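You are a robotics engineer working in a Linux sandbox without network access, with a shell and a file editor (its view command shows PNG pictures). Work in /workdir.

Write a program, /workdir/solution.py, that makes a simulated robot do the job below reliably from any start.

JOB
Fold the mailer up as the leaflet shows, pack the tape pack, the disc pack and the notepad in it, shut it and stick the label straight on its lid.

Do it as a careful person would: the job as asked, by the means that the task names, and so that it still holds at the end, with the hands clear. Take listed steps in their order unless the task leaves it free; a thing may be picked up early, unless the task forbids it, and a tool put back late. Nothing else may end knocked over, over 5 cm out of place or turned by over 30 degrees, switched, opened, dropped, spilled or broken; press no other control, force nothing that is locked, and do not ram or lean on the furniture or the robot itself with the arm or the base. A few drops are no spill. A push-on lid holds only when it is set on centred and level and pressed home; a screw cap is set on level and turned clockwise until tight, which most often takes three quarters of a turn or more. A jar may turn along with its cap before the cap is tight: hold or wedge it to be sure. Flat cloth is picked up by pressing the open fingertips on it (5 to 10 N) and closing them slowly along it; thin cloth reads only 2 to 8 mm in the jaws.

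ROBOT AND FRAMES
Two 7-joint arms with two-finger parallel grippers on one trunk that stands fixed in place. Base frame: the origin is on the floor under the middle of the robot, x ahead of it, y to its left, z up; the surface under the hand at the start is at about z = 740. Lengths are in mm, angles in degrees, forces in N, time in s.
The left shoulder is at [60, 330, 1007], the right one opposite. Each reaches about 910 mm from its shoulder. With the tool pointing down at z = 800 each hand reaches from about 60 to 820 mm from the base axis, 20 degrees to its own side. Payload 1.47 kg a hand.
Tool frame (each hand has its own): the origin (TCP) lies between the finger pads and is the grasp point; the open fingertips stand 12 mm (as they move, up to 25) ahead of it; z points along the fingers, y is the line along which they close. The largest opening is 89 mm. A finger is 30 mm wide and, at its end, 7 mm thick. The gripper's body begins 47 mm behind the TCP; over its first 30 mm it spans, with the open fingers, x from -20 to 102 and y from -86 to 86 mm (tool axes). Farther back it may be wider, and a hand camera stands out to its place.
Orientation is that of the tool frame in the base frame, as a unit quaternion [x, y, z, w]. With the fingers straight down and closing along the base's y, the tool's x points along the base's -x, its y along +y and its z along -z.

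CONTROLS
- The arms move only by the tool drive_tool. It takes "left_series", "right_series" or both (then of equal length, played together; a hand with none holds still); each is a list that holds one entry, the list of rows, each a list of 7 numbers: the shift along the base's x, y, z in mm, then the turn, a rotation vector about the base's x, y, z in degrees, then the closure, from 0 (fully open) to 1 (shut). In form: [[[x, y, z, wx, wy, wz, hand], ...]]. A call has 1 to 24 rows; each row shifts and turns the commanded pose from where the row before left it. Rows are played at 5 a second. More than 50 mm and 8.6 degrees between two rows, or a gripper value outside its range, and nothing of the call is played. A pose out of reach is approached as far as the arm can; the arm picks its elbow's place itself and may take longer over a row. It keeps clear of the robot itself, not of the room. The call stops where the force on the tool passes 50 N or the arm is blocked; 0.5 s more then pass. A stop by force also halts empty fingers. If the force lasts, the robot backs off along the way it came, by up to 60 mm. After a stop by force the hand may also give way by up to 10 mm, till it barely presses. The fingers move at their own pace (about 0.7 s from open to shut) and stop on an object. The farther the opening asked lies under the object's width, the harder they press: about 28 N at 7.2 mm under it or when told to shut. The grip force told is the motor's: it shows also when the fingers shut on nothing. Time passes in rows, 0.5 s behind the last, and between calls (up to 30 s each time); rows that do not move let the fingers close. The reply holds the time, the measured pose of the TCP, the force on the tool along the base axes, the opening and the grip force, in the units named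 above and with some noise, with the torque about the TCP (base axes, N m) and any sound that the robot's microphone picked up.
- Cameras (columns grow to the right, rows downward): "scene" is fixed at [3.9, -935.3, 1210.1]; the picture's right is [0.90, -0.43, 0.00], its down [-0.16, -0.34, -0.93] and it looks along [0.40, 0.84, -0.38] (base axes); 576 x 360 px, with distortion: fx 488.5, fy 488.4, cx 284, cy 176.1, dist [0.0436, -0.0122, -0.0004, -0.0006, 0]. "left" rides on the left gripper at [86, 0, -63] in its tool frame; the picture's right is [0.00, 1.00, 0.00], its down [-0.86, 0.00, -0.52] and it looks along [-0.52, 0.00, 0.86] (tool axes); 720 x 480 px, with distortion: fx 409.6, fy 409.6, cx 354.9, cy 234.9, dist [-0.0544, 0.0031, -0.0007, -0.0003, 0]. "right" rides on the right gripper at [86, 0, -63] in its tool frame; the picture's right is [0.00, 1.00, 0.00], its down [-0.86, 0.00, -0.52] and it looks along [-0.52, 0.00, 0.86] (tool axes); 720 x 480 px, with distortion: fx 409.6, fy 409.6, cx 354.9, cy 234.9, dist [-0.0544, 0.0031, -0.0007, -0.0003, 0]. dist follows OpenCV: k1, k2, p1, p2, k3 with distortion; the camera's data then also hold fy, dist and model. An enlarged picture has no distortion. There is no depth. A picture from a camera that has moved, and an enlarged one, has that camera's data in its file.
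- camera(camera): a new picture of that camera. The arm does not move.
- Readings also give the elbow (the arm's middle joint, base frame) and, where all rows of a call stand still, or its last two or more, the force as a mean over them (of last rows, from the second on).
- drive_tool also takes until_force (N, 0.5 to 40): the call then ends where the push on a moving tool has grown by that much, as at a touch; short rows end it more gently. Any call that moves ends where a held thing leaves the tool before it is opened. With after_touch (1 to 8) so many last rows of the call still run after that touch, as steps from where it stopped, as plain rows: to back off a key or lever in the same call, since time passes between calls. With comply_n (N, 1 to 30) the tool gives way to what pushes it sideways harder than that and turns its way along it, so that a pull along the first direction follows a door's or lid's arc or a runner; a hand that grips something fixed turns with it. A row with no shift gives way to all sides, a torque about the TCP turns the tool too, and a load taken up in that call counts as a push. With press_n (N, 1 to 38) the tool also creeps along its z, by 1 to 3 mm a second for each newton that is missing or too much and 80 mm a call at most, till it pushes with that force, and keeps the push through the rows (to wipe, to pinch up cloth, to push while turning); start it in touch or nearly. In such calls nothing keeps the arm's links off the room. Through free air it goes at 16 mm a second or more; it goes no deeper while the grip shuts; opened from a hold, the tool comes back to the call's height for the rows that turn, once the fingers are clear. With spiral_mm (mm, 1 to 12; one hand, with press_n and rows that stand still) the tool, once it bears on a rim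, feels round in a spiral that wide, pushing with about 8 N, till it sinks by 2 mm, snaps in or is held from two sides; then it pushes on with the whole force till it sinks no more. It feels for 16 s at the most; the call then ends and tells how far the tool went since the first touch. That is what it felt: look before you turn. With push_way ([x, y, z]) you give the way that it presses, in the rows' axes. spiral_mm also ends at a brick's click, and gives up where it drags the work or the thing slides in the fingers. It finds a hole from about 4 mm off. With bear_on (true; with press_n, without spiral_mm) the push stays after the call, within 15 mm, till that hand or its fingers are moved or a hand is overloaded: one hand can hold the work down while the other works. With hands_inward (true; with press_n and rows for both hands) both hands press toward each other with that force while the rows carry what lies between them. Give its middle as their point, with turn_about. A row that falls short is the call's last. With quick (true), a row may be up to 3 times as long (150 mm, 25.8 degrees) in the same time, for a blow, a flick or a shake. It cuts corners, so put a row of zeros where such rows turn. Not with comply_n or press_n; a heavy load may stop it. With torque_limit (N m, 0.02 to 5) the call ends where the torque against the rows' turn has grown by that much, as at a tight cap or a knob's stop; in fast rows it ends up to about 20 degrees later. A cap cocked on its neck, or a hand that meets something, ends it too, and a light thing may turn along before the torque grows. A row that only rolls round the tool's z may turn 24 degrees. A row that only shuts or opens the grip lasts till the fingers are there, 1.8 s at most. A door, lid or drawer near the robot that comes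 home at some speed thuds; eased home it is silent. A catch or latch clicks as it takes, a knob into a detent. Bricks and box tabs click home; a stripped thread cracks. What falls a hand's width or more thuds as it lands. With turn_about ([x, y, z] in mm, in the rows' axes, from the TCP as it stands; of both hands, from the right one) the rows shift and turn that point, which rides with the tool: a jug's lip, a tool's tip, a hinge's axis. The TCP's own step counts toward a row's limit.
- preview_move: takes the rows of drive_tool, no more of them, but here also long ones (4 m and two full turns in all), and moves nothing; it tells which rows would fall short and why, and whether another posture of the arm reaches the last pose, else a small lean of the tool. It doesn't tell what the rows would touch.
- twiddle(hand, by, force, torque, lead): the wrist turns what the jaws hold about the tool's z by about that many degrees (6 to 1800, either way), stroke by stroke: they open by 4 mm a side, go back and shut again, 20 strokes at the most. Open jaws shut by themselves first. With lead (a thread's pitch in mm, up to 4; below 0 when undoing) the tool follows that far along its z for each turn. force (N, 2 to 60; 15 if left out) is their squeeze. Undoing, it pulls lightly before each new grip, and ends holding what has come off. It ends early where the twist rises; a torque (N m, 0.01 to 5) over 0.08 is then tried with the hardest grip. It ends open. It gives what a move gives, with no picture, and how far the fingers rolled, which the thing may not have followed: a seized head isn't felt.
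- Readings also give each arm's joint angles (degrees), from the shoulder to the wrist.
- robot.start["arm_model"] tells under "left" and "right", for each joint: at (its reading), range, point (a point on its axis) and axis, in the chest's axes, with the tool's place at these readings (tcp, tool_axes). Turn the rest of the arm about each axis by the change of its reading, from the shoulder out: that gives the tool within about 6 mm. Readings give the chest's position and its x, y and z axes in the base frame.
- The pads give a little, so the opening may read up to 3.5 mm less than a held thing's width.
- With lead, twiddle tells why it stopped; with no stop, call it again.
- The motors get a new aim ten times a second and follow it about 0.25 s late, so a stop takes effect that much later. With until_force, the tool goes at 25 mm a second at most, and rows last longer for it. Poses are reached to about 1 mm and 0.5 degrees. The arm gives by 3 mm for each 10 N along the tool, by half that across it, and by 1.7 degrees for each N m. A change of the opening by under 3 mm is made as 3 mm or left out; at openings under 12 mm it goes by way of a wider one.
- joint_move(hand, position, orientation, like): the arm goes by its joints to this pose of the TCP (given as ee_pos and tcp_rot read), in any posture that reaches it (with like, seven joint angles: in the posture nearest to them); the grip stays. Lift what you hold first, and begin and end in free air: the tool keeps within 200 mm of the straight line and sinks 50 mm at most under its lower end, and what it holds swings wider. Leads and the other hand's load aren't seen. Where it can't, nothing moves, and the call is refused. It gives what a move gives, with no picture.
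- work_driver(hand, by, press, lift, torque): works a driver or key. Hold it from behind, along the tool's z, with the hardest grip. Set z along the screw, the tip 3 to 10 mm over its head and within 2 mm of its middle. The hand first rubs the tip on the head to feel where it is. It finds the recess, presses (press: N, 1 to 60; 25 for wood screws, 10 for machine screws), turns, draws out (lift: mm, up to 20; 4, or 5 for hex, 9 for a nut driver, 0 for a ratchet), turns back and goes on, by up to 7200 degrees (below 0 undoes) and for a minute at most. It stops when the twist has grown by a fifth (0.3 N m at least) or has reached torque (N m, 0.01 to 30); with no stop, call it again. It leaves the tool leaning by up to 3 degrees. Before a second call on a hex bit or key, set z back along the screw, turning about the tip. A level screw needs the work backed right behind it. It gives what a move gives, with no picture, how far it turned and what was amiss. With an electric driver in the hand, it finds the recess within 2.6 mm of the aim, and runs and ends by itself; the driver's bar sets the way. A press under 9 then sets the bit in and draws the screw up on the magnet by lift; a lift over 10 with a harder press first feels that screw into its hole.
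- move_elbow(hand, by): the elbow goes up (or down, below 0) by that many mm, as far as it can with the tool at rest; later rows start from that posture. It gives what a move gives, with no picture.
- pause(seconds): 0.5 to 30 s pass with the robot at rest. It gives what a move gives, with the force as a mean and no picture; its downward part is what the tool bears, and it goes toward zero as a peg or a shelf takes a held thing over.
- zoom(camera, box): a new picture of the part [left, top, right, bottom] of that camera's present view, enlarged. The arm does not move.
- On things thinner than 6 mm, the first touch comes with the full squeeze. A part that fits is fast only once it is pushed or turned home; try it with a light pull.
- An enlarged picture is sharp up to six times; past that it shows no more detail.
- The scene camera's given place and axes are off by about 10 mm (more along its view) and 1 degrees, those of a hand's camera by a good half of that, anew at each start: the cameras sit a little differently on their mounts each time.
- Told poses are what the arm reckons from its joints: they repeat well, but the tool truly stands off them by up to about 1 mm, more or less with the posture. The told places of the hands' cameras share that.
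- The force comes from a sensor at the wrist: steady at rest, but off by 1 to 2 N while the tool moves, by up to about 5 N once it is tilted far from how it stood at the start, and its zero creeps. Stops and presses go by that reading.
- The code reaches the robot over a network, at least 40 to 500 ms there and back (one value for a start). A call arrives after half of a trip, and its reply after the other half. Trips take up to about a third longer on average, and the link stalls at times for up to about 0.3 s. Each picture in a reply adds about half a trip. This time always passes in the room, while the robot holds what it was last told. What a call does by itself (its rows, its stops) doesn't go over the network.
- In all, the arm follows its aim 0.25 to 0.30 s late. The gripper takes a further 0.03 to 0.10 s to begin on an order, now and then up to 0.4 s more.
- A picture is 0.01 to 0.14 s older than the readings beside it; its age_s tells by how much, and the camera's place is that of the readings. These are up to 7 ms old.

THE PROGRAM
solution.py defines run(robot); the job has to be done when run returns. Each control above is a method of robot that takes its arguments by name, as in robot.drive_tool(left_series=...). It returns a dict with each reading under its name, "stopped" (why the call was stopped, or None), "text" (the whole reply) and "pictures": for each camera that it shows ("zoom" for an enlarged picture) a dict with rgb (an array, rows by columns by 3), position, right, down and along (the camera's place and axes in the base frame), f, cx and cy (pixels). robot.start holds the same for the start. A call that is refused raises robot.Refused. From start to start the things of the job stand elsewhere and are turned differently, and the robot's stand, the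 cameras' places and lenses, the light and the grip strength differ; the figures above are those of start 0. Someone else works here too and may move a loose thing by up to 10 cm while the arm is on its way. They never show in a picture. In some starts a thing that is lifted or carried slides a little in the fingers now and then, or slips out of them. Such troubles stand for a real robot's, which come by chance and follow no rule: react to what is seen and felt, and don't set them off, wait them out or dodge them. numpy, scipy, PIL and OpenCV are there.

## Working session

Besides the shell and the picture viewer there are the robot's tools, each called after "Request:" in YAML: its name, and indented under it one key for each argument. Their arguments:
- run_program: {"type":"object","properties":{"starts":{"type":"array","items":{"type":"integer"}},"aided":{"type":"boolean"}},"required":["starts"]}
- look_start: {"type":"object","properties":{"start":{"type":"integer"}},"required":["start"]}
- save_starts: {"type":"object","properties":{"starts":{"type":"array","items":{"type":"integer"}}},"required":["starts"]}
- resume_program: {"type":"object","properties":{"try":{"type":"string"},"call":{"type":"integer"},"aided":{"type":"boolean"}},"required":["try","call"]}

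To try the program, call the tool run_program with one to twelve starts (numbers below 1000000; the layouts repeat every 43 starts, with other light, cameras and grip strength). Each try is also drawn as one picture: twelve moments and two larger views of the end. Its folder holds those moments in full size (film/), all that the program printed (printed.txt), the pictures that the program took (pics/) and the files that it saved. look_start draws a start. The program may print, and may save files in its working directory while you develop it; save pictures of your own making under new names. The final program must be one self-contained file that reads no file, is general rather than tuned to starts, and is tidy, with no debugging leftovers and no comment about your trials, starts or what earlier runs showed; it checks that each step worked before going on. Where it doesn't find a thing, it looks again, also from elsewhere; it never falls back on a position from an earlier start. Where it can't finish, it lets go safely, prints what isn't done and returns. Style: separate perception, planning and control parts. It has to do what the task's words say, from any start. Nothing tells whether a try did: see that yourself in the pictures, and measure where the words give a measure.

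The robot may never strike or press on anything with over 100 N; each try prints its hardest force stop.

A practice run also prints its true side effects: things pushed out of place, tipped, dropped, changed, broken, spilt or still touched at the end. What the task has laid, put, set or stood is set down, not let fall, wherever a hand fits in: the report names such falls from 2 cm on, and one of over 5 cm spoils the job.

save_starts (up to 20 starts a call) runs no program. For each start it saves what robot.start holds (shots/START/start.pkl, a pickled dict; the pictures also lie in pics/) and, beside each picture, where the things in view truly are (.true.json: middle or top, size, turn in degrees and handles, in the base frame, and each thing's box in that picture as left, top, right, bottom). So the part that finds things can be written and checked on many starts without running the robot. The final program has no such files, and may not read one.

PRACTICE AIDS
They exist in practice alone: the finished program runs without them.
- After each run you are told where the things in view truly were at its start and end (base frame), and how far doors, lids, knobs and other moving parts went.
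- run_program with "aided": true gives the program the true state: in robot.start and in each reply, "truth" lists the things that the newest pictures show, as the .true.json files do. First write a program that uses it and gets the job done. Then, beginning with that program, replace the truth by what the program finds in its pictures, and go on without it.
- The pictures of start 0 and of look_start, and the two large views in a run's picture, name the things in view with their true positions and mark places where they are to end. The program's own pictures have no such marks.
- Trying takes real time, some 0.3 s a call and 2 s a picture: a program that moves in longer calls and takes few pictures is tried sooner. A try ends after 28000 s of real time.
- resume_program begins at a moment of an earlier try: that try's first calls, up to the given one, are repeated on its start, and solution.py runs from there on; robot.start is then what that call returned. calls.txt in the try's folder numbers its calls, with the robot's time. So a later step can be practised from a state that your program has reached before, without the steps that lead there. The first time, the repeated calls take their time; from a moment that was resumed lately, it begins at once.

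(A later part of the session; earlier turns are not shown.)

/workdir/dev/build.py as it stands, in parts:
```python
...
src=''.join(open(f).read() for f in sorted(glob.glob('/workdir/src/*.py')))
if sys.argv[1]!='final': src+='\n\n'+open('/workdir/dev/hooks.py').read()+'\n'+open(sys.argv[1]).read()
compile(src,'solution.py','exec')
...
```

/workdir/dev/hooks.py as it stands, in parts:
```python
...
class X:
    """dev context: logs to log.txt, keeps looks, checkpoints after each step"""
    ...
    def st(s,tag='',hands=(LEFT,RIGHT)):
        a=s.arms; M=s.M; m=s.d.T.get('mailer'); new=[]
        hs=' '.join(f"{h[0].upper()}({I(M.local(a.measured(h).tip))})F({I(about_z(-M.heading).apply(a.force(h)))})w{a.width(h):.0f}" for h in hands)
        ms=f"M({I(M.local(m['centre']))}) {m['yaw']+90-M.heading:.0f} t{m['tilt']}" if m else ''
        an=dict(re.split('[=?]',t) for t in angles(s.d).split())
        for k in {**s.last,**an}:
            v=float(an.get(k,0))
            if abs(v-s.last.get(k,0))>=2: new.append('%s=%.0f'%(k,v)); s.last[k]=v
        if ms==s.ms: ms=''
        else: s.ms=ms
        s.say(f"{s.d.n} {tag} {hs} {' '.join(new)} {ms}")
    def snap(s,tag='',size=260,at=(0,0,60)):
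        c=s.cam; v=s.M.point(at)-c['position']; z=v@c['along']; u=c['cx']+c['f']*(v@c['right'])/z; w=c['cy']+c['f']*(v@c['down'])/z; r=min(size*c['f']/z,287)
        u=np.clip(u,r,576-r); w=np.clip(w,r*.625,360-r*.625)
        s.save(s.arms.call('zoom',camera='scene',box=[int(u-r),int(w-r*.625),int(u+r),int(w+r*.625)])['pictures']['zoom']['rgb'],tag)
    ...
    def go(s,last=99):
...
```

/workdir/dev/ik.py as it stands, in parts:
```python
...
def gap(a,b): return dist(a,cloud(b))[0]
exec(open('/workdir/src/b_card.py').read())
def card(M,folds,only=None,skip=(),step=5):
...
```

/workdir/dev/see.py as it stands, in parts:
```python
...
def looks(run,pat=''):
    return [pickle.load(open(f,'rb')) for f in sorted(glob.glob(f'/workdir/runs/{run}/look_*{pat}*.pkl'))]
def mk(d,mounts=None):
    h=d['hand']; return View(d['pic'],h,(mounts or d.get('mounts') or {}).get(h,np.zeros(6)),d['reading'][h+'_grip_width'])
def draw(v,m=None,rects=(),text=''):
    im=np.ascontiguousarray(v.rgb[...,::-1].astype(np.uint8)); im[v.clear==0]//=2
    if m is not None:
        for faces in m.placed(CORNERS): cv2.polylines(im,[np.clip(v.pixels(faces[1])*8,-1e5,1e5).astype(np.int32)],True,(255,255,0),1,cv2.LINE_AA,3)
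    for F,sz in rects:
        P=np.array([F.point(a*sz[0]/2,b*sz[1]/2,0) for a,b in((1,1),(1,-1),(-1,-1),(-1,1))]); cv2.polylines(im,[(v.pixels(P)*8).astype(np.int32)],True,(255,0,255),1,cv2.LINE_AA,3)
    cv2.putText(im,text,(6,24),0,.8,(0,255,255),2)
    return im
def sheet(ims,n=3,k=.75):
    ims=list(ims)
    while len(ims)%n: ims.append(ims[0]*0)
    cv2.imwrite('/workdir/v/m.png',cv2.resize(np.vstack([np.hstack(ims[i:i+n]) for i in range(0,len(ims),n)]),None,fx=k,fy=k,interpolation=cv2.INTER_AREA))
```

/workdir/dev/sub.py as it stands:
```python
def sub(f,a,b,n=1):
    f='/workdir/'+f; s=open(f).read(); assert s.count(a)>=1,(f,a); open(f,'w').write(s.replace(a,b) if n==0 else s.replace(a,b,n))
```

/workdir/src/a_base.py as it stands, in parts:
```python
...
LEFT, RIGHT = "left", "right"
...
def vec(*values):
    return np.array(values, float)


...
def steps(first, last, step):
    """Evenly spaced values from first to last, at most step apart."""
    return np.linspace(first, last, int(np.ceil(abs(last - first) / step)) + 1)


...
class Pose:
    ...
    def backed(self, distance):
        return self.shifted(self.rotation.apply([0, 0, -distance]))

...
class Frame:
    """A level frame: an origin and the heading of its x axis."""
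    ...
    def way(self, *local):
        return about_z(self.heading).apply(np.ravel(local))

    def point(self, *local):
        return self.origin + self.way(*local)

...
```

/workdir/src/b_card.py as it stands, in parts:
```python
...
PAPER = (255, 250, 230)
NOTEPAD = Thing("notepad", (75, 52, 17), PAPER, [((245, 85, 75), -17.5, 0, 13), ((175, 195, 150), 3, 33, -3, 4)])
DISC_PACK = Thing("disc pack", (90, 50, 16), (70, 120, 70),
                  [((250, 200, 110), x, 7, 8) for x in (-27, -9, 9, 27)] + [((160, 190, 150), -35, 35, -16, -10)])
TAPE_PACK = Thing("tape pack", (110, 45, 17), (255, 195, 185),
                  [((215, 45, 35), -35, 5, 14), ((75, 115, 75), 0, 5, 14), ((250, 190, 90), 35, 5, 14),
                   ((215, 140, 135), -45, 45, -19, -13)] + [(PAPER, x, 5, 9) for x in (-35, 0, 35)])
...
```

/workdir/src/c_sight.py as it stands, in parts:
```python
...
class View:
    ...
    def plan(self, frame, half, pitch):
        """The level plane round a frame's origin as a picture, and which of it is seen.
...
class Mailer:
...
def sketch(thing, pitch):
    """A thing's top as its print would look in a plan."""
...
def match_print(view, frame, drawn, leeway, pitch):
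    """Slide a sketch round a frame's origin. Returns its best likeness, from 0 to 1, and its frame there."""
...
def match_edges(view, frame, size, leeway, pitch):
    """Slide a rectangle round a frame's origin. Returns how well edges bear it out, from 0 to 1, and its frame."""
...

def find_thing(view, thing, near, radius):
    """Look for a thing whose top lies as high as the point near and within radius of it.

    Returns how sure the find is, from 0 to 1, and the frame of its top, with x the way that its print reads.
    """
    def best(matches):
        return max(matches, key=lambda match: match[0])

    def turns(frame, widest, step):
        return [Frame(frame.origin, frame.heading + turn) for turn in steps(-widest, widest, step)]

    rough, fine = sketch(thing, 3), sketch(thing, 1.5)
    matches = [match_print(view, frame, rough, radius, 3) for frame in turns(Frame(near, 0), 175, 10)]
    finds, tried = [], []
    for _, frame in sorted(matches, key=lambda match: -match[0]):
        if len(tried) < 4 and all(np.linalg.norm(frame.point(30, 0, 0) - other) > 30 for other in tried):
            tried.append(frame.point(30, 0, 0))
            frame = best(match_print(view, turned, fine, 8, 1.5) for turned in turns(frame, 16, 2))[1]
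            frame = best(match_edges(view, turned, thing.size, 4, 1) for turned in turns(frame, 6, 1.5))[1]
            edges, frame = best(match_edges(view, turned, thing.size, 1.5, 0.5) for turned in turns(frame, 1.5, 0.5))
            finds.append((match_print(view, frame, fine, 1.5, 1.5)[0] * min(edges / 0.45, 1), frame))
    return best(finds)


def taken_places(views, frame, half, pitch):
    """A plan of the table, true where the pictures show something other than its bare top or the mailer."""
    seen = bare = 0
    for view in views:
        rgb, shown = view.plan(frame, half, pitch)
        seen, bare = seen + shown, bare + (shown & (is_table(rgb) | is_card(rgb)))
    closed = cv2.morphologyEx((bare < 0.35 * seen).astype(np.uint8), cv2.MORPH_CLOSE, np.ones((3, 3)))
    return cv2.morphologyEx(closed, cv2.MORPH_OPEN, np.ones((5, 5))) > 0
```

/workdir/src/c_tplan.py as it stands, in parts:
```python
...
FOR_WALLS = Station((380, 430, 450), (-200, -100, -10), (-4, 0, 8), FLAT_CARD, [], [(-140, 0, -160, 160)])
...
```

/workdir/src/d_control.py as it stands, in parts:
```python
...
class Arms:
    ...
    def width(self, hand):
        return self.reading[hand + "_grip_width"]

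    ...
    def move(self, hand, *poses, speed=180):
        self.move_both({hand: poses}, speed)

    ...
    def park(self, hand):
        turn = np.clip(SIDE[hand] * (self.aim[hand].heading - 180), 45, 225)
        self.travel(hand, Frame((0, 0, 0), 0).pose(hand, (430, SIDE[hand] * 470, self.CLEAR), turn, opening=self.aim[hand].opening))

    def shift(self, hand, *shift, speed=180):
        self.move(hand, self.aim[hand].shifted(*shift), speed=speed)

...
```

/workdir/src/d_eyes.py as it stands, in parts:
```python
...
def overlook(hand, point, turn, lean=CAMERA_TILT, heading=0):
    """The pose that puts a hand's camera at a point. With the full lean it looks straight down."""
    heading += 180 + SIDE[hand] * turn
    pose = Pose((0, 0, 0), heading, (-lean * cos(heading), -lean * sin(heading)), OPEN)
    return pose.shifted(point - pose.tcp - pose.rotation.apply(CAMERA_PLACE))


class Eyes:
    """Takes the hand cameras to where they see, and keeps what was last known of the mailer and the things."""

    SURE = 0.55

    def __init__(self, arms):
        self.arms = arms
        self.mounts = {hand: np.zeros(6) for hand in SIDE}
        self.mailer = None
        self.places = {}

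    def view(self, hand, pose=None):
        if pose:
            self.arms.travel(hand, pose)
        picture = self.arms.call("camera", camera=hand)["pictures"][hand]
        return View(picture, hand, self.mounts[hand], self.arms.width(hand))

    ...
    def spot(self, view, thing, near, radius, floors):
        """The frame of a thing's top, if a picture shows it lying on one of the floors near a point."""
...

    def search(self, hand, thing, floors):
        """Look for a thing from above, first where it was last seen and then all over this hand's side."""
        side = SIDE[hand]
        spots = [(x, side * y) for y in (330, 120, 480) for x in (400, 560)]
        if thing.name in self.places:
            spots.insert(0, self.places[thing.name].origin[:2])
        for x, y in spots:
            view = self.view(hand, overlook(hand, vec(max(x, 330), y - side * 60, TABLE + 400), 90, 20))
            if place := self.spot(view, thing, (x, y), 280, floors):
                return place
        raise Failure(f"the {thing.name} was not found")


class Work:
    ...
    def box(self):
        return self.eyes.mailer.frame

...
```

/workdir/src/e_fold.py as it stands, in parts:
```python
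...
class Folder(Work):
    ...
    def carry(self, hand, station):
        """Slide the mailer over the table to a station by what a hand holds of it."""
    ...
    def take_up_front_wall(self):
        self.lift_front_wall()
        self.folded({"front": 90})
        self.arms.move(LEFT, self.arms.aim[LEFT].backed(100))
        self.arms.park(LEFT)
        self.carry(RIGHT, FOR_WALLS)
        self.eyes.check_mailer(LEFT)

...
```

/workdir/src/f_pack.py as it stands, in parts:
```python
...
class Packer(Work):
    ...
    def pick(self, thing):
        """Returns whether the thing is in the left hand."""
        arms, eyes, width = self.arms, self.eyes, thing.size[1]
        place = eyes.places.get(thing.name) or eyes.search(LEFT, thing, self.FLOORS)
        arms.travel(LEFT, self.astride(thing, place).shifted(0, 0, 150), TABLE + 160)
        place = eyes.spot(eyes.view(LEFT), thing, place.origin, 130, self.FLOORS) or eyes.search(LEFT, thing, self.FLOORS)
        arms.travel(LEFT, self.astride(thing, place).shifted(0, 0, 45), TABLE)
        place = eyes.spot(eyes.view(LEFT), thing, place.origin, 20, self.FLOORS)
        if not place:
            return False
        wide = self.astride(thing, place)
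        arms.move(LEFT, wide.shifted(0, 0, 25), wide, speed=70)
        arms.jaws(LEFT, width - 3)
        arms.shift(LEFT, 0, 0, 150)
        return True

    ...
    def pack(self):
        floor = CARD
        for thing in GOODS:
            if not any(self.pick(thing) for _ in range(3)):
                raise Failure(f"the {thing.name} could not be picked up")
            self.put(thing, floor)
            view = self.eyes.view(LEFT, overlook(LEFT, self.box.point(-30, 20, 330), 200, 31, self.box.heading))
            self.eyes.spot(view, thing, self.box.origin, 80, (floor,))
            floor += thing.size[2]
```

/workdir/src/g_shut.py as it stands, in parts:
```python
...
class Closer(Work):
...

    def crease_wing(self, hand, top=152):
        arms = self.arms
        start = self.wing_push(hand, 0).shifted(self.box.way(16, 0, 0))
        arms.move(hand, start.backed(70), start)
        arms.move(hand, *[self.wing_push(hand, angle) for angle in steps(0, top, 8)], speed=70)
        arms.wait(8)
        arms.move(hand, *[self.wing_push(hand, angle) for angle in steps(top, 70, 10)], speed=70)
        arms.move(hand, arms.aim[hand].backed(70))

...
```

Request:
run_program:
  starts: [1,28,15,22]
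  aided: true

```text
start 1: the program ran to its end; ended at 87 s after 46 calls; force stops 0; side effects: parcel front is still touched; picture: runs/054_start1/film.png
truly, at the start (base frame, mm): mailer middle [487.0, -132.0, 741.0], turned -102.0 degrees; tape pack middle [653.0, 237.0, 756.0], turned 95.0 degrees; mailer inside top [491.0, -133.0, 743.0], turned -102.0 degrees; disc pack middle [554.0, 234.0, 756.0], turned 88.0 degrees; notepad middle [454.0, 231.0, 756.0], turned 97.0 degrees; label middle [397.0, -486.0, 815.0], turned -72.0 degrees; mailer front wall middle [392.0, -111.0, 741.0], turned to 0.0 degrees (shut 90.0, open 0.0); mailer right front ear middle [366.0, -236.0, 741.0], turned to -0.0 degrees (shut 90.0, open 0.0); mailer right outer wall middle [457.0, -269.0, 741.0], turned to 0.0 degrees (shut 90.0, open 0.0); mailer left inner wall middle [534.0, 82.0, 741.0], turned to 0.0 degrees (shut 90.0, open 0.0); mailer left wall top middle [526.0, 43.0, 741.0], turned to 0.0 degrees (shut 90.0, open 0.0); mailer left front ear middle [420.0, 13.0, 741.0], turned to -0.0 degrees (shut 90.0, open 0.0); mailer right wall top middle [449.0, -308.0, 741.0], turned to 0.0 degrees (shut 90.0, open 0.0); mailer back wall middle [583.0, -153.0, 741.0], turned to -0.0 degrees (shut 90.0, open 0.0); goods board middle [554.0, 234.0, 744.0], turned 92.0 degrees; mailer left outer wall middle [517.0, 5.0, 741.0], turned to 0.0 degrees (shut 90.0, open 0.0)
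truly, at the end (base frame, mm): mailer middle [489.0, -134.0, 742.0], turned -102.0 degrees; tape pack middle [653.0, 237.0, 756.0], turned 95.0 degrees; mailer inside top [493.0, -134.0, 743.0], turned -102.0 degrees; disc pack middle [554.0, 234.0, 756.0], turned 88.0 degrees; notepad middle [454.0, 231.0, 756.0], turned 97.0 degrees; label middle [397.0, -486.0, 815.0], turned -72.0 degrees; mailer front wall middle [428.0, -121.0, 778.0], turned to 89.1 degrees (shut 90.0, open 0.0); mailer right front ear middle [402.0, -245.0, 777.0], turned to 0.0 degrees (shut 90.0, open 0.0); mailer back wall middle [585.0, -154.0, 742.0], turned to -0.0 degrees (shut 90.0, open 0.0); mailer right outer wall middle [460.0, -270.0, 742.0], turned to 0.0 degrees (shut 90.0, open 0.0); mailer left front ear middle [455.0, 4.0, 777.0], turned to 0.0 degrees (shut 90.0, open 0.0); mailer left back ear middle [610.0, -29.0, 742.0], turned to 0.0 degrees (shut 90.0, open 0.0); mailer lid middle [679.0, -174.0, 742.0], turned to 0.0 degrees (shut 90.0, open 0.0); mailer right wall top middle [452.0, -309.0, 742.0], turned to -0.0 degrees (shut 90.0, open 0.0); mailer right back ear middle [557.0, -278.0, 742.0], turned to 0.1 degrees (shut 90.0, open 0.0); mailer left outer wall middle [518.0, 3.0, 742.0], turned to 0.0 degrees (shut 90.0, open 0.0)
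truly, parts that move: mailer front wall turns from 90 (shut) to 0 (open) degrees: 0 at the start, 0 to 89.1 on the way, 89.1 at the end; mailer right front ear turns from 90 (shut) to 0 (open) degrees: -0 at the start, -0 to -0 on the way, 0 at the end; mailer right outer wall turns from 90 (shut) to 0 (open) degrees: 0 at the start, 0 to 0 on the way, 0 at the end; mailer left inner wall turns from 90 (shut) to 0 (open) degrees: 0 at the start, 0 to 0 on the way, 0 at the end; mailer left wall top turns from 90 (shut) to 0 (open) degrees: 0 at the start, 0 to 0 on the way, 0 at the end; mailer left front ear turns from 90 (shut) to 0 (open) degrees: -0 at the start, -0 to -0 on the way, 0 at the end; mailer right wall top turns from 90 (shut) to 0 (open) degrees: 0 at the start, 0 to 0 on the way, -0 at the end; mailer back wall turns from 90 (shut) to 0 (open) degrees: -0 at the start, -0 to -0 on the way, -0 at the end
FAILED 45 Failure a move was out of reach ['take_up_front_wall', 'move', 'move_both']

start 28: the program ran to its end; ended at 597 s after 251 calls; force stops 1, the hardest at 52 N; side effects: parcel lid is still touched; parcel flap is still touched; picture: runs/054_start28/film.png
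truly, at the start (base frame, mm): mailer middle [394.0, -74.0, 741.0], turned -119.0 degrees; tape pack middle [323.0, 288.0, 756.0], turned -87.0 degrees; mailer inside top [398.0, -76.0, 743.0], turned -119.0 degrees; disc pack middle [423.0, 289.0, 756.0], turned -94.0 degrees; notepad middle [523.0, 289.0, 756.0], turned -85.0 degrees; label middle [345.0, -400.0, 815.0], turned -110.0 degrees; mailer back wall middle [480.0, -122.0, 741.0], turned to -0.0 degrees (shut 90.0, open 0.0); mailer left back ear middle [541.0, -9.0, 741.0], turned to 0.0 degrees (shut 90.0, open 0.0); mailer lid middle [565.0, -168.0, 741.0], turned to -0.0 degrees (shut 90.0, open 0.0); mailer right back ear middle [417.0, -233.0, 741.0], turned to 0.0 degrees (shut 90.0, open 0.0); mailer left outer wall middle [462.0, 48.0, 741.0], turned to 0.0 degrees (shut 90.0, open 0.0); mailer right outer wall middle [327.0, -197.0, 741.0], turned to 0.0 degrees (shut 90.0, open 0.0); mailer front wall middle [309.0, -27.0, 741.0], turned to 0.0 degrees (shut 90.0, open 0.0); goods board middle [423.0, 289.0, 744.0], turned -90.0 degrees; mailer left lid wing middle [622.0, -64.0, 741.0], turned to 0.0 degrees (shut 90.0, open 0.0); mailer right lid wing middle [507.0, -273.0, 741.0], turned to 0.0 degrees (shut 90.0, open 0.0)
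truly, at the end (base frame, mm): mailer middle [456.0, -67.0, 741.0], turned -91.0 degrees; tape pack middle [443.0, -68.0, 784.0], turned 89.0 degrees; disc pack middle [463.0, -68.0, 768.0], turned 179.0 degrees; notepad middle [463.0, -68.0, 751.0], turned 179.0 degrees; label middle [345.0, -400.0, 815.0], turned -110.0 degrees; mailer tuck flap middle [442.0, -67.0, 891.0], turned to 119.6 degrees (shut 90.0, open 0.0); mailer lid middle [488.0, -68.0, 867.0], turned to 28.4 degrees (shut 90.0, open 0.0); mailer left lid wing middle [465.0, 26.0, 854.0], turned to 86.5 degrees (shut 90.0, open 0.0); mailer right lid wing middle [462.0, -161.0, 854.0], turned to 86.3 degrees (shut 90.0, open 0.0); mailer back wall middle [517.0, -68.0, 778.0], turned to 90.4 degrees (shut 90.0, open 0.0); mailer front wall middle [394.0, -66.0, 778.0], turned to 89.5 degrees (shut 90.0, open 0.0); mailer left wall top middle [457.0, 33.0, 815.0], turned to 90.3 degrees (shut 90.0, open 0.0); mailer right wall top middle [454.0, -168.0, 814.0], turned to 93.8 degrees (shut 90.0, open 0.0); mailer left inner wall middle [457.0, 29.0, 779.0], turned to 89.2 degrees (shut 90.0, open 0.0); mailer right inner wall middle [454.0, -164.0, 778.0], turned to 85.6 degrees (shut 90.0, open 0.0); mailer left outer wall middle [457.0, 36.0, 778.0], turned to 89.6 degrees (shut 90.0, open 0.0)
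truly, parts that move: mailer back wall turns from 90 (shut) to 0 (open) degrees: -0 at the start, -0 to 145.5 on the way, 90.4 at the end; mailer left back ear turns from 90 (shut) to 0 (open) degrees: 0 at the start, -21.4 to 148.7 on the way, 89.6 at the end; mailer lid turns from 90 (shut) to 0 (open) degrees: -0 at the start, -1.3 to 28.8 on the way, 28.4 at the end; mailer right back ear turns from 90 (shut) to 0 (open) degrees: 0 at the start, -7.9 to 150.9 on the way, 89.6 at the end; mailer left outer wall turns from 90 (shut) to 0 (open) degrees: 0 at the start, 0 to 90.3 on the way, 89.6 at the end; mailer right outer wall turns from 90 (shut) to 0 (open) degrees: 0 at the start, 0 to 90.3 on the way, 89.6 at the end; mailer front wall turns from 90 (shut) to 0 (open) degrees: 0 at the start, 0 to 150.5 on the way, 89.5 at the end; mailer left lid wing turns from 90 (shut) to 0 (open) degrees: 0 at the start, -0.4 to 146.4 on the way, 86.5 at the end
FAILED 250 Failure a move was stopped in row 24 (right hand): the force on the tool passed its limit at 52 N (the readings are from after the stop); the commanded pose is now the measured one ['shut', 'move', 'move_both']

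start 15: the program ran to its end; ended at 472 s after 174 calls; force stops 0; side effects: none; picture: runs/054_start15/film.png
truly, at the start (base frame, mm): mailer middle [517.0, -209.0, 741.0], turned -68.0 degrees; tape pack middle [390.0, 183.0, 756.0], turned -84.0 degrees; mailer inside top [520.0, -208.0, 743.0], turned -68.0 degrees; disc pack middle [490.0, 188.0, 756.0], turned -91.0 degrees; notepad middle [590.0, 193.0, 756.0], turned -82.0 degrees; label middle [453.0, -561.0, 815.0], turned -113.0 degrees; goods board middle [490.0, 188.0, 744.0], turned -87.0 degrees; mailer left inner wall middle [436.0, -5.0, 741.0], turned to 0.0 degrees (shut 90.0, open 0.0); mailer left wall top middle [451.0, -42.0, 741.0], turned to 0.0 degrees (shut 90.0, open 0.0); mailer left back ear middle [560.0, -55.0, 741.0], turned to 0.0 degrees (shut 90.0, open 0.0); mailer left outer wall middle [465.0, -79.0, 741.0], turned to 0.0 degrees (shut 90.0, open 0.0); mailer left lid wing middle [654.0, -27.0, 741.0], turned to 0.0 degrees (shut 90.0, open 0.0); mailer front wall middle [426.0, -245.0, 741.0], turned to 0.0 degrees (shut 90.0, open 0.0); mailer left front ear middle [380.0, -126.0, 741.0], turned to -0.0 degrees (shut 90.0, open 0.0); mailer right front ear middle [474.0, -363.0, 741.0], turned to -0.0 degrees (shut 90.0, open 0.0); mailer right outer wall middle [568.0, -339.0, 741.0], turned to 0.0 degrees (shut 90.0, open 0.0)
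truly, at the end (base frame, mm): mailer middle [468.0, -124.0, 741.0], turned -90.0 degrees; tape pack middle [390.0, 183.0, 756.0], turned -84.0 degrees; disc pack middle [490.0, 188.0, 756.0], turned -91.0 degrees; notepad middle [590.0, 193.0, 756.0], turned -82.0 degrees; label middle [453.0, -561.0, 815.0], turned -113.0 degrees; goods board middle [490.0, 188.0, 744.0], turned -87.0 degrees; mailer left lid wing middle [530.0, -6.0, 875.0], turned to 1.3 degrees (shut 90.0, open 0.0); mailer left back ear middle [502.0, -25.0, 777.0], turned to 89.6 degrees (shut 90.0, open 0.0); mailer left wall top middle [468.0, -24.0, 814.0], turned to 92.9 degrees (shut 90.0, open 0.0); mailer left outer wall middle [468.0, -21.0, 778.0], turned to 89.6 degrees (shut 90.0, open 0.0); mailer left inner wall middle [468.0, -28.0, 778.0], turned to 86.5 degrees (shut 90.0, open 0.0); cream t-shirt middle [656.0, 449.0, 775.0], its own corners (two of the hem, then the upper outer ends) [[624.0, 437.0, 753.0], [650.0, 431.0, 746.0], [714.0, 363.0, 746.0], [628.0, 549.0, 747.0]], the middle of its top edge [699.0, 466.0, 747.0], 21% lying open; plywood tub middle [655.0, 450.0, 780.0], turned -90.0 degrees; mailer right lid wing middle [530.0, -244.0, 875.0], turned to -0.9 degrees (shut 90.0, open 0.0); label feeder middle [487.0, -575.0, 777.0], turned -113.0 degrees; mailer back wall middle [529.0, -125.0, 778.0], turned to 89.6 degrees (shut 90.0, open 0.0)
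truly, parts that move: mailer left inner wall turns from 90 (shut) to 0 (open) degrees: 0 at the start, 0 to 108.9 on the way, 86.5 at the end; mailer left wall top turns from 90 (shut) to 0 (open) degrees: 0 at the start, 0 to 98.2 on the way, 92.9 at the end; mailer left back ear turns from 90 (shut) to 0 (open) degrees: 0 at the start, -19.7 to 148.8 on the way, 89.6 at the end; mailer left outer wall turns from 90 (shut) to 0 (open) degrees: 0 at the start, 0 to 90.4 on the way, 89.6 at the end; mailer left lid wing turns from 90 (shut) to 0 (open) degrees: 0 at the start, -0.2 to 2.8 on the way, 1.3 at the end; mailer front wall turns from 90 (shut) to 0 (open) degrees: 0 at the start, 0 to 149.8 on the way, 89.1 at the end; mailer left front ear turns from 90 (shut) to 0 (open) degrees: -0 at the start, -34.2 to 142.4 on the way, 89.5 at the end; mailer right front ear turns from 90 (shut) to 0 (open) degrees: -0 at the start, -34.2 to 144.2 on the way, 89.5 at the end
FAILED 173 Failure the notepad could not be picked up ['pack']

start 22: the program ran to its end; ended at 85 s after 44 calls; force stops 0; side effects: parcel front is still touched; picture: runs/054_start22/film.png
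truly, at the start (base frame, mm): mailer middle [567.0, -62.0, 741.0], turned -122.0 degrees; tape pack middle [683.0, 342.0, 756.0], turned 96.0 degrees; mailer inside top [571.0, -64.0, 743.0], turned -122.0 degrees; disc pack middle [583.0, 337.0, 756.0], turned 89.0 degrees; notepad middle [483.0, 331.0, 756.0], turned 98.0 degrees; label middle [479.0, -413.0, 815.0], turned -61.0 degrees; mailer right front ear middle [418.0, -120.0, 741.0], turned to -0.0 degrees (shut 90.0, open 0.0); mailer right outer wall middle [494.0, -181.0, 741.0], turned to 0.0 degrees (shut 90.0, open 0.0); mailer front wall middle [484.0, -11.0, 741.0], turned to 0.0 degrees (shut 90.0, open 0.0); mailer right wall top middle [473.0, -215.0, 741.0], turned to 0.0 degrees (shut 90.0, open 0.0); mailer right inner wall middle [453.0, -249.0, 741.0], turned to 0.0 degrees (shut 90.0, open 0.0); mailer right back ear middle [583.0, -221.0, 741.0], turned to 0.0 degrees (shut 90.0, open 0.0); goods board middle [583.0, 337.0, 744.0], turned 93.0 degrees; mailer back wall middle [651.0, -113.0, 741.0], turned to -0.0 degrees (shut 90.0, open 0.0); mailer left front ear middle [552.0, 98.0, 741.0], turned to -0.0 degrees (shut 90.0, open 0.0); mailer left outer wall middle [640.0, 58.0, 741.0], turned to 0.0 degrees (shut 90.0, open 0.0)
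truly, at the end (base frame, mm): mailer middle [568.0, -63.0, 742.0], turned -122.0 degrees; tape pack middle [683.0, 342.0, 756.0], turned 96.0 degrees; mailer inside top [571.0, -65.0, 743.0], turned -122.0 degrees; disc pack middle [583.0, 337.0, 756.0], turned 89.0 degrees; notepad middle [483.0, 331.0, 756.0], turned 98.0 degrees; label middle [479.0, -413.0, 815.0], turned -61.0 degrees; mailer front wall middle [515.0, -30.0, 778.0], turned to 89.2 degrees (shut 90.0, open 0.0); mailer back wall middle [651.0, -115.0, 742.0], turned to -0.0 degrees (shut 90.0, open 0.0); mailer right front ear middle [448.0, -138.0, 777.0], turned to 0.0 degrees (shut 90.0, open 0.0); mailer left back ear middle [718.0, -6.0, 742.0], turned to 0.1 degrees (shut 90.0, open 0.0); mailer right outer wall middle [494.0, -182.0, 742.0], turned to 0.0 degrees (shut 90.0, open 0.0); mailer right back ear middle [582.0, -223.0, 742.0], turned to 0.1 degrees (shut 90.0, open 0.0); mailer left outer wall middle [642.0, 56.0, 742.0], turned to 0.0 degrees (shut 90.0, open 0.0); mailer lid middle [733.0, -166.0, 741.0], turned to 0.0 degrees (shut 90.0, open 0.0); mailer left front ear middle [583.0, 78.0, 777.0], turned to 0.0 degrees (shut 90.0, open 0.0); mailer right wall top middle [473.0, -216.0, 742.0], turned to -0.0 degrees (shut 90.0, open 0.0)
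truly, parts that move: mailer right front ear turns from 90 (shut) to 0 (open) degrees: -0 at the start, -0 to -0 on the way, 0 at the end; mailer right outer wall turns from 90 (shut) to 0 (open) degrees: 0 at the start, 0 to 0 on the way, 0 at the end; mailer front wall turns from 90 (shut) to 0 (open) degrees: 0 at the start, 0 to 89.2 on the way, 89.2 at the end; mailer right wall top turns from 90 (shut) to 0 (open) degrees: 0 at the start, 0 to 0 on the way, -0 at the end; mailer right inner wall turns from 90 (shut) to 0 (open) degrees: 0 at the start, 0 to 0 on the way, 0 at the end; mailer right back ear turns from 90 (shut) to 0 (open) degrees: 0 at the start, 0 to 0.1 on the way, 0.1 at the end; mailer back wall turns from 90 (shut) to 0 (open) degrees: -0 at the start, -0 to -0 on the way, -0 at the end; mailer left front ear turns from 90 (shut) to 0 (open) degrees: -0 at the start, -0 to -0 on the way, 0 at the end
FAILED 43 Failure a move was out of reach ['take_up_front_wall', 'move', 'move_both']
```

```bash
cd /workdir
grep -E 'SEE|SPOT|CK|>>|FAIL' runs/054_start28/log.txt | cut -c1-170 | tail -n +8; echo; tail -14 runs/054_start28/log.txt | cut -c1-200
```

```text
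30 SEE lift_front_w ag 0.86 err [-1.9 -0.6] -0.1 moved 2,1
49 SEE take_up_fron ag 0.85 err [-2.1 -1.6] 0.1 moved 2,0
CK 1 49 t 95.6 box 420,-67 0
73 SEE stand_up_wal ag 0.79 err [-1.  -1.5] -0.0 moved 0,1 front 88/85 back 82/82 lid 1/-0
CK 2 73 t 169.3 box 419,-68 -1
80 SEE fold_ears ag 0.74 err [-0.9 -0.8] 0.3 moved 2,1 back 74/74 lid -0/-1
98 SEE fold_right_e ag 0.91 err [-1. -1.] 0.3 moved 0,1 front 89/87 back 76/76 lid 0/-0
CK 3 98 t 227.2 box 520,-65 0
105 SEE fold_ears ag 0.65 err [-4.  -1.5] -0.4 moved 3,5 back 78/76 lid -1/-0
CK 4 118 t 271.4 box 509,-102 4
128 SEE fold_left_si ag 0.89 err [-1.6 -0.4] 0.1 moved 2,0 back 73/72 lid -1/-0
   >> 133 heard: click, click
CK 5 138 t 316.8 box 509,-102 4
142 SEE fold_right_s ag 0.76 err [-0.4 -1.5] -0.3 moved 2,-4 back 91/90 lid 0/-0
   >> 152 heard: click, click
162 SEE fold_right_s ag 0.92 err [-1.9 -0.8] -0.8 moved 2,0 lid 1/-0
CK 6 162 t 383.0 box 470,-71 0
165 SPOT pick notepad (array([ 0.7, -0.7]), '0.5')
167 SPOT pick notepad (array([ 1.1, -0.2]), '0.5')
179 SPOT pack notepad (array([1. , 0.5]), '0.0')
181 SPOT pick disc pack (array([ 0.8, -1.2]), '0.5')
183 SPOT pick disc pack (array([ 0.8, -1.7]), '0.5')
195 SPOT pack disc pack None
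197 SPOT pick tape pack (array([ 1. , -0.6]), '0.5')
199 SPOT pick tape pack (array([ 1. , -0.1]), '0.5')
211 SPOT pack tape pack None
CK 7 211 t 477.5 box 470,-71 0
213 SEE crease_flap_ ag 0.92 err [-2.  -0.4] -0.8 moved 2,0 lid 1/-0
247 SEE crease_flap_ ag 0.87 err [-1.1 -1.4] -0.1 moved 2,1 lid -1/-1 flap 49/50 left wing 84/86 right wing 82/85
CK 8 247 t 585.7 box 471,-71 0
   >> 250 stops so far: 1, the hardest at 52 N | stopped in row 24 (right hand): the force on the tool passed its limit at 52 N (the readings are from after the stop); th
FAILED a move was stopped in row 24 (right hand): the force on the tool passed its limit at 52 N (the readings are from after the stop); the commanded pose is now the mea

241 crease_wing R(27,-116,116)F(0,1,0)w0 rLW=86 M(1,0,2) 0 t0
242 crease_wing R(16,-169,158)F(0,2,-1)w0  
243 leave_wall L(-28,100,48)F(0,1,0)w34  M(1,0,1) 0 t0
244 leave_wall L(-69,100,150)F(0,1,0)w34  
245 crease_flap_ L(-40,541,299)F(0,1,0)w34  
246 crease_flap_ R(10,-114,325)F(0,0,0)w89  
247 SEE crease_flap_ ag 0.87 err [-1.1 -1.4] -0.1 moved 2,1 lid -1/-1 flap 49/50 left wing 84/86 right wing 82/85
CK 8 247 t 585.7 box 471,-71 0
== shut
248 shut R(69,0,263)F(0,0,0)w62  M(0,0,1) 0 t0
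249 shut R(37,0,164)F(-1,0,4)w63 Lid=8 T=107 
   >> 250 stops so far: 1, the hardest at 52 N | stopped in row 24 (right hand): the force on the tool passed its limit at 52 N (the readings are from after the stop); the commanded pose is now the me
250 shut R(-11,5,113)F(0,2,6)w70 Lid=29 rWT=94 T=120 M(-15,4,1) -1 t0
FAILED a move was stopped in row 24 (right hand): the force on the tool passed its limit at 52 N (the readings are from after the stop); the commanded pose is now the measured one 
```

```bash
cd /workdir; grep -E 'SEE|SPOT|CK|>>|FAIL' runs/054_start15/log.txt | cut -c1-150 | tail -n +6
```

```text
26 SEE lift_front_w ag 1.00 err [ 0.3 -0.7] 0.5 moved 0,0
28 SEE lift_front_w ag 1.00 err [ 0.3 -0.4] 0.6 moved 0,0
47 SEE take_up_fron ag 0.84 err [-1.  -0.9] -0.1 moved 2,-2
CK 1 47 t 117.6 box 431,-178 0
71 SEE stand_up_wal ag 0.77 err [ 0.3 -0.5] 0.3 moved -4,-4 front 89/87 back 82/83 lid 2/0
CK 2 71 t 201.3 box 427,-183 -1
78 SEE fold_ears ag 0.62 err [-0.6  0.2] -0.2 moved 1,0 back 79/79 lid 1/0
96 SEE fold_right_e ag 0.92 err [ 0.1 -0.1] -0.1 moved 0,0 front 89/87 back 75/75 lid 1/0
CK 3 96 t 265.7 box 450,-175 0
103 SEE fold_ears ag 0.75 err [-0.  -1.3] -0.5 moved 1,3 back 75/75 lid 1/0
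CK 4 116 t 319.2 box 451,-213 0
126 SEE fold_left_si ag 0.82 err [-1.2  0.3] 0.1 moved 1,-1 back 73/72 lid -1/0
   >> 131 heard: click, click
CK 5 136 t 373.0 box 451,-214 0
140 SEE fold_right_s ag 0.75 err [-0.  -0.6] -0.2 moved -2,-5 back 90/90 lid 1/-0
   >> 150 heard: click, click
160 SEE fold_right_s ag 0.91 err [-0.9 -0.6] -0.1 moved -1,2 lid 1/-0
CK 6 160 t 447.2 box 468,-124 0
163 SPOT pick notepad (array([-0.2, -0.3]), '0.0')
165 SPOT pick notepad None
167 SPOT pick notepad (array([ 0.3, -0.2]), '0.0')
169 SPOT pick notepad None
171 SPOT pick notepad (array([ 0.2, -0.2]), '0.0')
173 SPOT pick notepad None
FAILED the notepad could not be picked up 
```

```bash
cd /workdir; cat > dev/t2.py <<'E'
exec(open('/workdir/dev/see.py').read())
ims=[cv2.resize(cv2.imread(glob.glob('/workdir/runs/054_start28/dbg_*.png')[-1]),(720,480))]
for run,pat in (('054_start28','247'),('054_start28','195'),('054_start28','211'),('054_start28','167'),('054_start15','165')):
    d=looks(run,pat)[0]; ims.append(draw(mk(d),text=run+' '+pat))
sheet(ims,3,.7)
E
python3 dev/t2.py; sed -n '/crease_flap_and_wings/,/CK 8/p' runs/054_start28/log.txt | cut -c1-120 | sed -n '8,32p'
```

```text
218 crease_flap L(62,119,252)F(0,0,0)w60  
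219 crease_flap L(61,65,229)F(1,1,2)w3  
220 crease_flap L(28,64,185)F(-1,1,1)w3 Lid=2 T=104 M(1,0,2) 0 t0
221 crease_flap L(36,64,216)F(1,1,0)w3 Lid=0 T=50 
222 crease_flap L(35,63,216)F(0,0,0)w50  M(0,0,2) 0 t0
223 crease_flap L(1,165,244)F(0,0,0)w50  
224 crease_wing L(93,132,116)F(0,0,0)w0  
225 crease_wing L(36,61,116)F(0,1,0)w0 lLW=146 M(1,0,2) 0 t0
226 crease_wing   
227 crease_wing L(27,115,116)F(0,0,0)w0 lLW=86 M(0,0,2) 0 t0
228 crease_wing L(16,169,158)F(0,0,0)w0  
229 leave_wall R(-29,-100,47)F(0,1,0)w34 rWT=92 M(0,0,1) 0 t0
230 leave_wall R(-69,-99,150)F(0,1,0)w34  
231 crease_flap_ R(-63,-190,209)F(0,1,0)w12  
232 crease_flap_ R(-60,-240,241)F(0,0,0)w0  
233 crease_flap_ L(-40,187,183)F(0,0,0)w0  
234 crease_flap_ L(-81,200,200)F(0,1,0)w0  
235 take_wall L(-69,100,151)F(0,1,0)w40  
236 take_wall L(-47,99,94)F(-1,1,0)w40  
237 take_wall L(-28,101,48)F(-1,1,1)w10  M(0,0,2) 0 t0
238 crease_wing R(92,-133,115)F(0,1,0)w0  M(1,0,2) 0 t0
239 crease_wing R(36,-60,116)F(0,1,0)w0 rLW=146 M(2,1,2) 1 t0
240 crease_wing   
241 crease_wing R(27,-116,116)F(0,1,0)w0 rLW=86 M(1,0,2) 0 t0
242 crease_wing R(16,-169,158)F(0,2,-1)w0  
```

View /workdir/v/m.png

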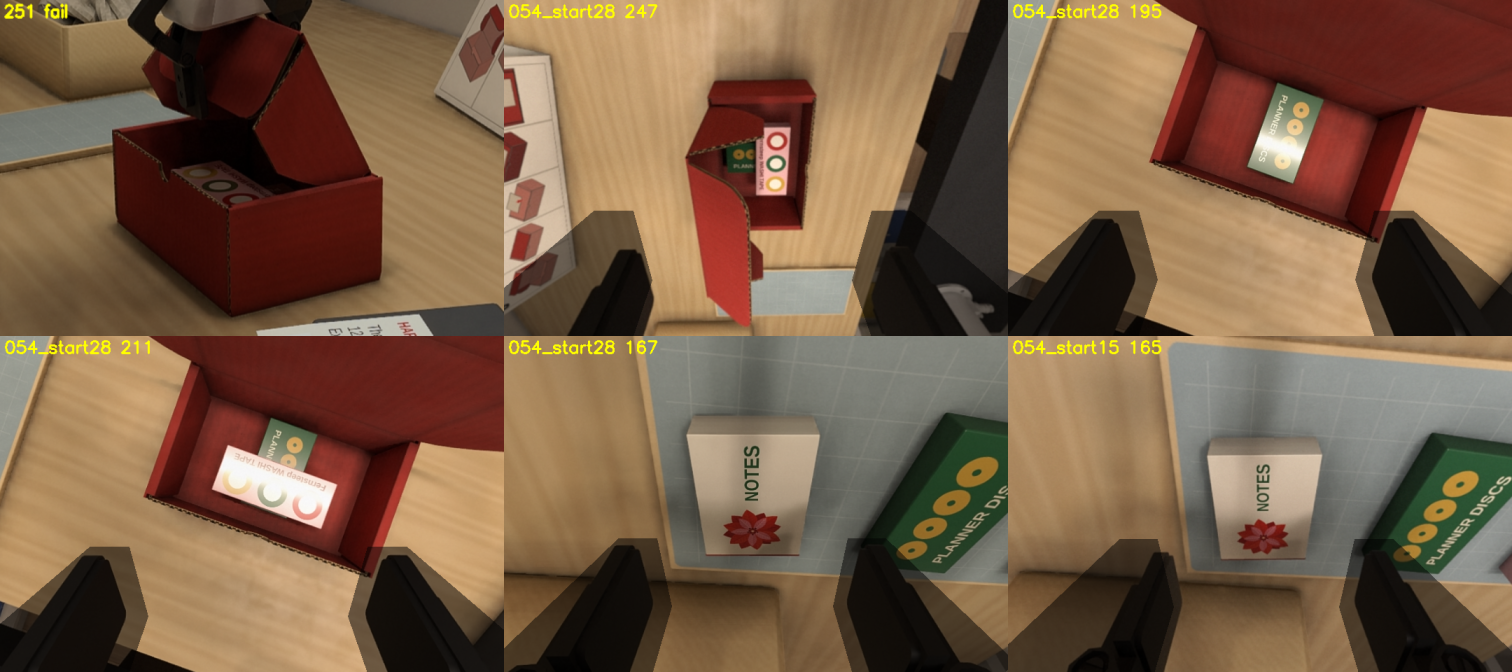

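```bash
cd /workdir; cat > dev/t2.py <<'E'
exec(open('/workdir/dev/see.py').read())
for run,pat,th in (('054_start15','165',NOTEPAD),('054_start15','169',NOTEPAD),('054_start28','167',NOTEPAD),('054_start28','183',DISC_PACK),('054_start28','199',TAPE_PACK),('054_start28','195',DISC_PACK),('054_start28','211',TAPE_PACK)):
    d=looks(run,pat)[0]; v=mk(d); t=d['T'][th.name]; c=vec(*t['centre'])+(0,0,th.size[2]/2)
    s,f=find_thing(v,th,c,20)
    print(run,pat,'%.2f'%s,f.origin-c,'print %.2f'%match_print(v,f,sketch(th,1.5),1.5,1.5)[0],'edges %.2f'%match_edges(v,f,th.size,1.5,.5)[0],'off',['%.2f'%find_thing(v,th,c+o,20)[0] for o in ((45,0,0),(0,45,0),(-45,0,0))])
E
python3 dev/t2.py; sed -n '/== pack/,/CK 7/p' runs/054_start28/log.txt | cut -c1-100 | sed -n '5,19p'
```

```text
054_start15 165 0.30 [17.1 28.6  0. ] print 0.61 edges 0.24 off ['0.26', '0.30', '0.30']
054_start15 169 0.65 [ 0.6 -0.4  0. ] print 0.65 edges 0.78 off ['0.27', '0.32', '0.29']
054_start28 167 0.66 [ 1.1 -0.9  0. ] print 0.66 edges 0.80 off ['0.24', '0.37', '0.31']
054_start28 183 0.89 [ 0.9 -2.1  0. ] print 0.89 edges 0.85 off ['0.49', '0.12', '0.16']
054_start28 199 0.76 [ 1. -1.  0.] print 0.76 edges 0.66 off ['0.09', '0.07', '0.12']
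054_start28 195 0.52 [0.5 0.5 0. ] print 0.52 edges 0.95 off ['0.10', '0.15', '0.09']
054_start28 211 0.45 [-0.5  0.8  0. ] print 0.45 edges 0.96 off ['0.11', '0.09', '0.10']
166 pick L(54,359,64)F(0,0,0)w75  
167 SPOT pick notepad (array([ 1.1, -0.2]), '0.5')
168 pick L(55,360,20)F(0,0,0)w75  
169 pick L(54,359,20)F(0,0,0)w52  
170 pick L(54,360,164)F(0,0,0)w52  
171 put L(-3,0,119)F(0,0,-1)w52  
172 put L(4,0,14)F(0,0,-1)w52  
173 put L(5,0,9)F(0,0,0)w52  
174 put L(5,0,9)F(0,0,0)w62  
175 put L(-4,0,90)F(0,0,0)w62  
176 put L(-60,80,149)F(0,0,0)w62  
177 pack L(-61,29,301)F(0,0,0)w82  
178 pack L(-63,8,222)F(1,0,0)w89  
179 SPOT pack notepad (array([1. , 0.5]), '0.0')
180 pick L(-46,359,168)F(0,0,0)w73  
```

```bash
cd /workdir; cat > dev/t2.py <<'E'
exec(open('/workdir/dev/see.py').read())
ims=[]
for run,pat,th in (('054_start15','165',NOTEPAD),('054_start15','169',NOTEPAD),('054_start15','173',NOTEPAD),('054_start28','167',NOTEPAD)):
    d=looks(run,pat)[0]; v=mk(d); t=d['T'][th.name]; c=vec(*t['centre'])+(0,0,th.size[2]/2)
    F=Frame(c,t['yaw'])
    rgb,seen=v.plan(F,12,3); print(rgb[4:-4,:,1].var(), match_print(v,F,sketch(th,3),20,3)[0],match_print(v,F,sketch(th,1.5),3,1.5)[0], sorted([round(match_print(v,f,sketch(th,3),20,3)[0],2) for f in [Frame(c,a) for a in steps(-175,175,10)]])[-6:])
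    ims.append(np.ascontiguousarray(v.plan(F,100,.5)[0][::-1,:,::-1]).astype(np.uint8))
sheet(ims,4,1.3)
E
python3 dev/t2.py
```

```text
2478.978 0.6394029855728149 0.6449130177497864 [0.66, 0.7, 0.71, 0.72, 0.74, 0.75]
3130.0547 0.6448262929916382 0.6486141085624695 [0.67, 0.7, 0.71, 0.72, 0.74, 0.75]
3383.2495 0.6372816562652588 0.6452792286872864 [0.66, 0.7, 0.72, 0.72, 0.74, 0.76]
1998.0178 0.6469642519950867 0.6541949510574341 [0.67, 0.71, 0.71, 0.73, 0.75, 0.75]
```

View /workdir/v/m.png

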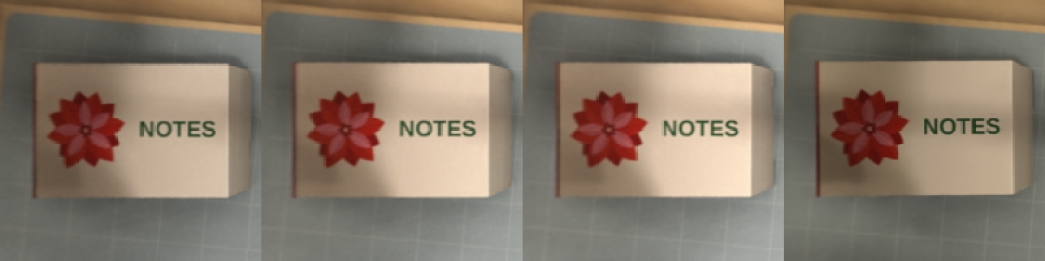

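```bash
cd /workdir; python3 - <<'E'
exec(open('dev/sub.py').read())
s=open('src/c_sight.py').read()
a=s.index('def find_thing('); b=s.index('def taken_places')
s=s[:a]+'''def best(matches):
    return max(matches, key=lambda match: match[0])


def turns(frame, widest, step):
    return [Frame(frame.origin, frame.heading + turn) for turn in steps(-widest, widest, step)]


def confirm_thing(view, thing, frame):
    """Settle the frame of a thing's top on its edges. Returns how sure the find is, from 0 to 1, and that frame."""
    frame = best(match_edges(view, turned, thing.size, 4, 1) for turned in turns(frame, 6, 1.5))[1]
    edges, frame = best(match_edges(view, turned, thing.size, 1.5, 0.5) for turned in turns(frame, 1.5, 0.5))
    return match_print(view, frame, sketch(thing, 1.5), 1.5, 1.5)[0] * min(edges / 0.45, 1), frame


def find_thing(view, thing, near, radius):
    """Look for a thing whose top lies as high as the point near and within radius of it.

    Returns how sure the find is, from 0 to 1, and the frame of its top, with x the way that its print reads.
    """
    rough, fine = sketch(thing, 3), sketch(thing, 1.5)
    matches = [match_print(view, frame, rough, radius, 3) for frame in turns(Frame(near, 0), 175, 10)]
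    finds, tried = [], []
    for _, frame in sorted(matches, key=lambda match: -match[0]):
        if len(tried) < 6 and all(np.linalg.norm(frame.point(30, 0, 0) - other) > 15 for other in tried):
            tried.append(frame.point(30, 0, 0))
            turned = best(match_print(view, turned, fine, 8, 1.5) for turned in turns(frame, 16, 2))[1]
            finds += [confirm_thing(view, thing, guess) for guess in (frame, turned)]
    return best(finds)


'''+s[b:]
open('src/c_sight.py','w').write(s)
sub('src/b_card.py','[((245, 85, 75), -17.5, 0, 13), ((175, 195, 150), 3, 33, -3, 4)]','[((245, 85, 75), -18, 0, 14), ((175, 195, 150), 3, 33, -3, 4)]')
sub('src/d_eyes.py','''    def search(self''','''    def confirm(self, view, thing):
        """The frame of a thing's top, if a picture shows it still where it was last seen."""
        sureness, place = confirm_thing(view, thing, self.places[thing.name])
        return place if sureness > self.FAIRLY_SURE else None

    def search(self''')
sub('src/d_eyes.py','SURE = 0.55','SURE, FAIRLY_SURE = 0.55, 0.42')
sub('src/f_pack.py','place = eyes.spot(eyes.view(LEFT), thing, place.origin, 20, self.FLOORS)','place = eyes.confirm(eyes.view(LEFT), thing)')
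sub('src/f_pack.py','overlook(LEFT, self.box.point(-30, 20, 330), 200, 31, self.box.heading)','overlook(LEFT, self.box.point(-20, 140, 330), 270, 0, self.box.heading)')
sub('src/e_fold.py','''        self.arms.move(LEFT, self.arms.aim[LEFT].backed(100))
        self.arms.park(LEFT)
        self.carry(RIGHT, FOR_WALLS)''','''        self.arms.shift(LEFT, self.box.way(0, 180, 90))
        self.arms.park(LEFT)
        self.carry(RIGHT, FOR_WALLS)''')
sub('src/g_shut.py','def crease_wing(self, hand, top=152)','def crease_wing(self, hand, top=160)')
sub('dev/hooks.py',"w{a.width(h):.0f}\"","w{a.width(h):.1f}g{a.reading[h+'_grasp_force']:.0f}\"")
E
cat > dev/exp.py <<'E'
def run(robot):
    x=X(robot,resume=('054_start28','7'),truth=False); x.go(9); x.snap('shut',150); x.go(10); x.snap('peel',300); x.go(11); x.snap('lay',150); x.go(); x.snap('end',150)
E
python3 dev/build.py dev/exp.py
```

```text
(no output)
```

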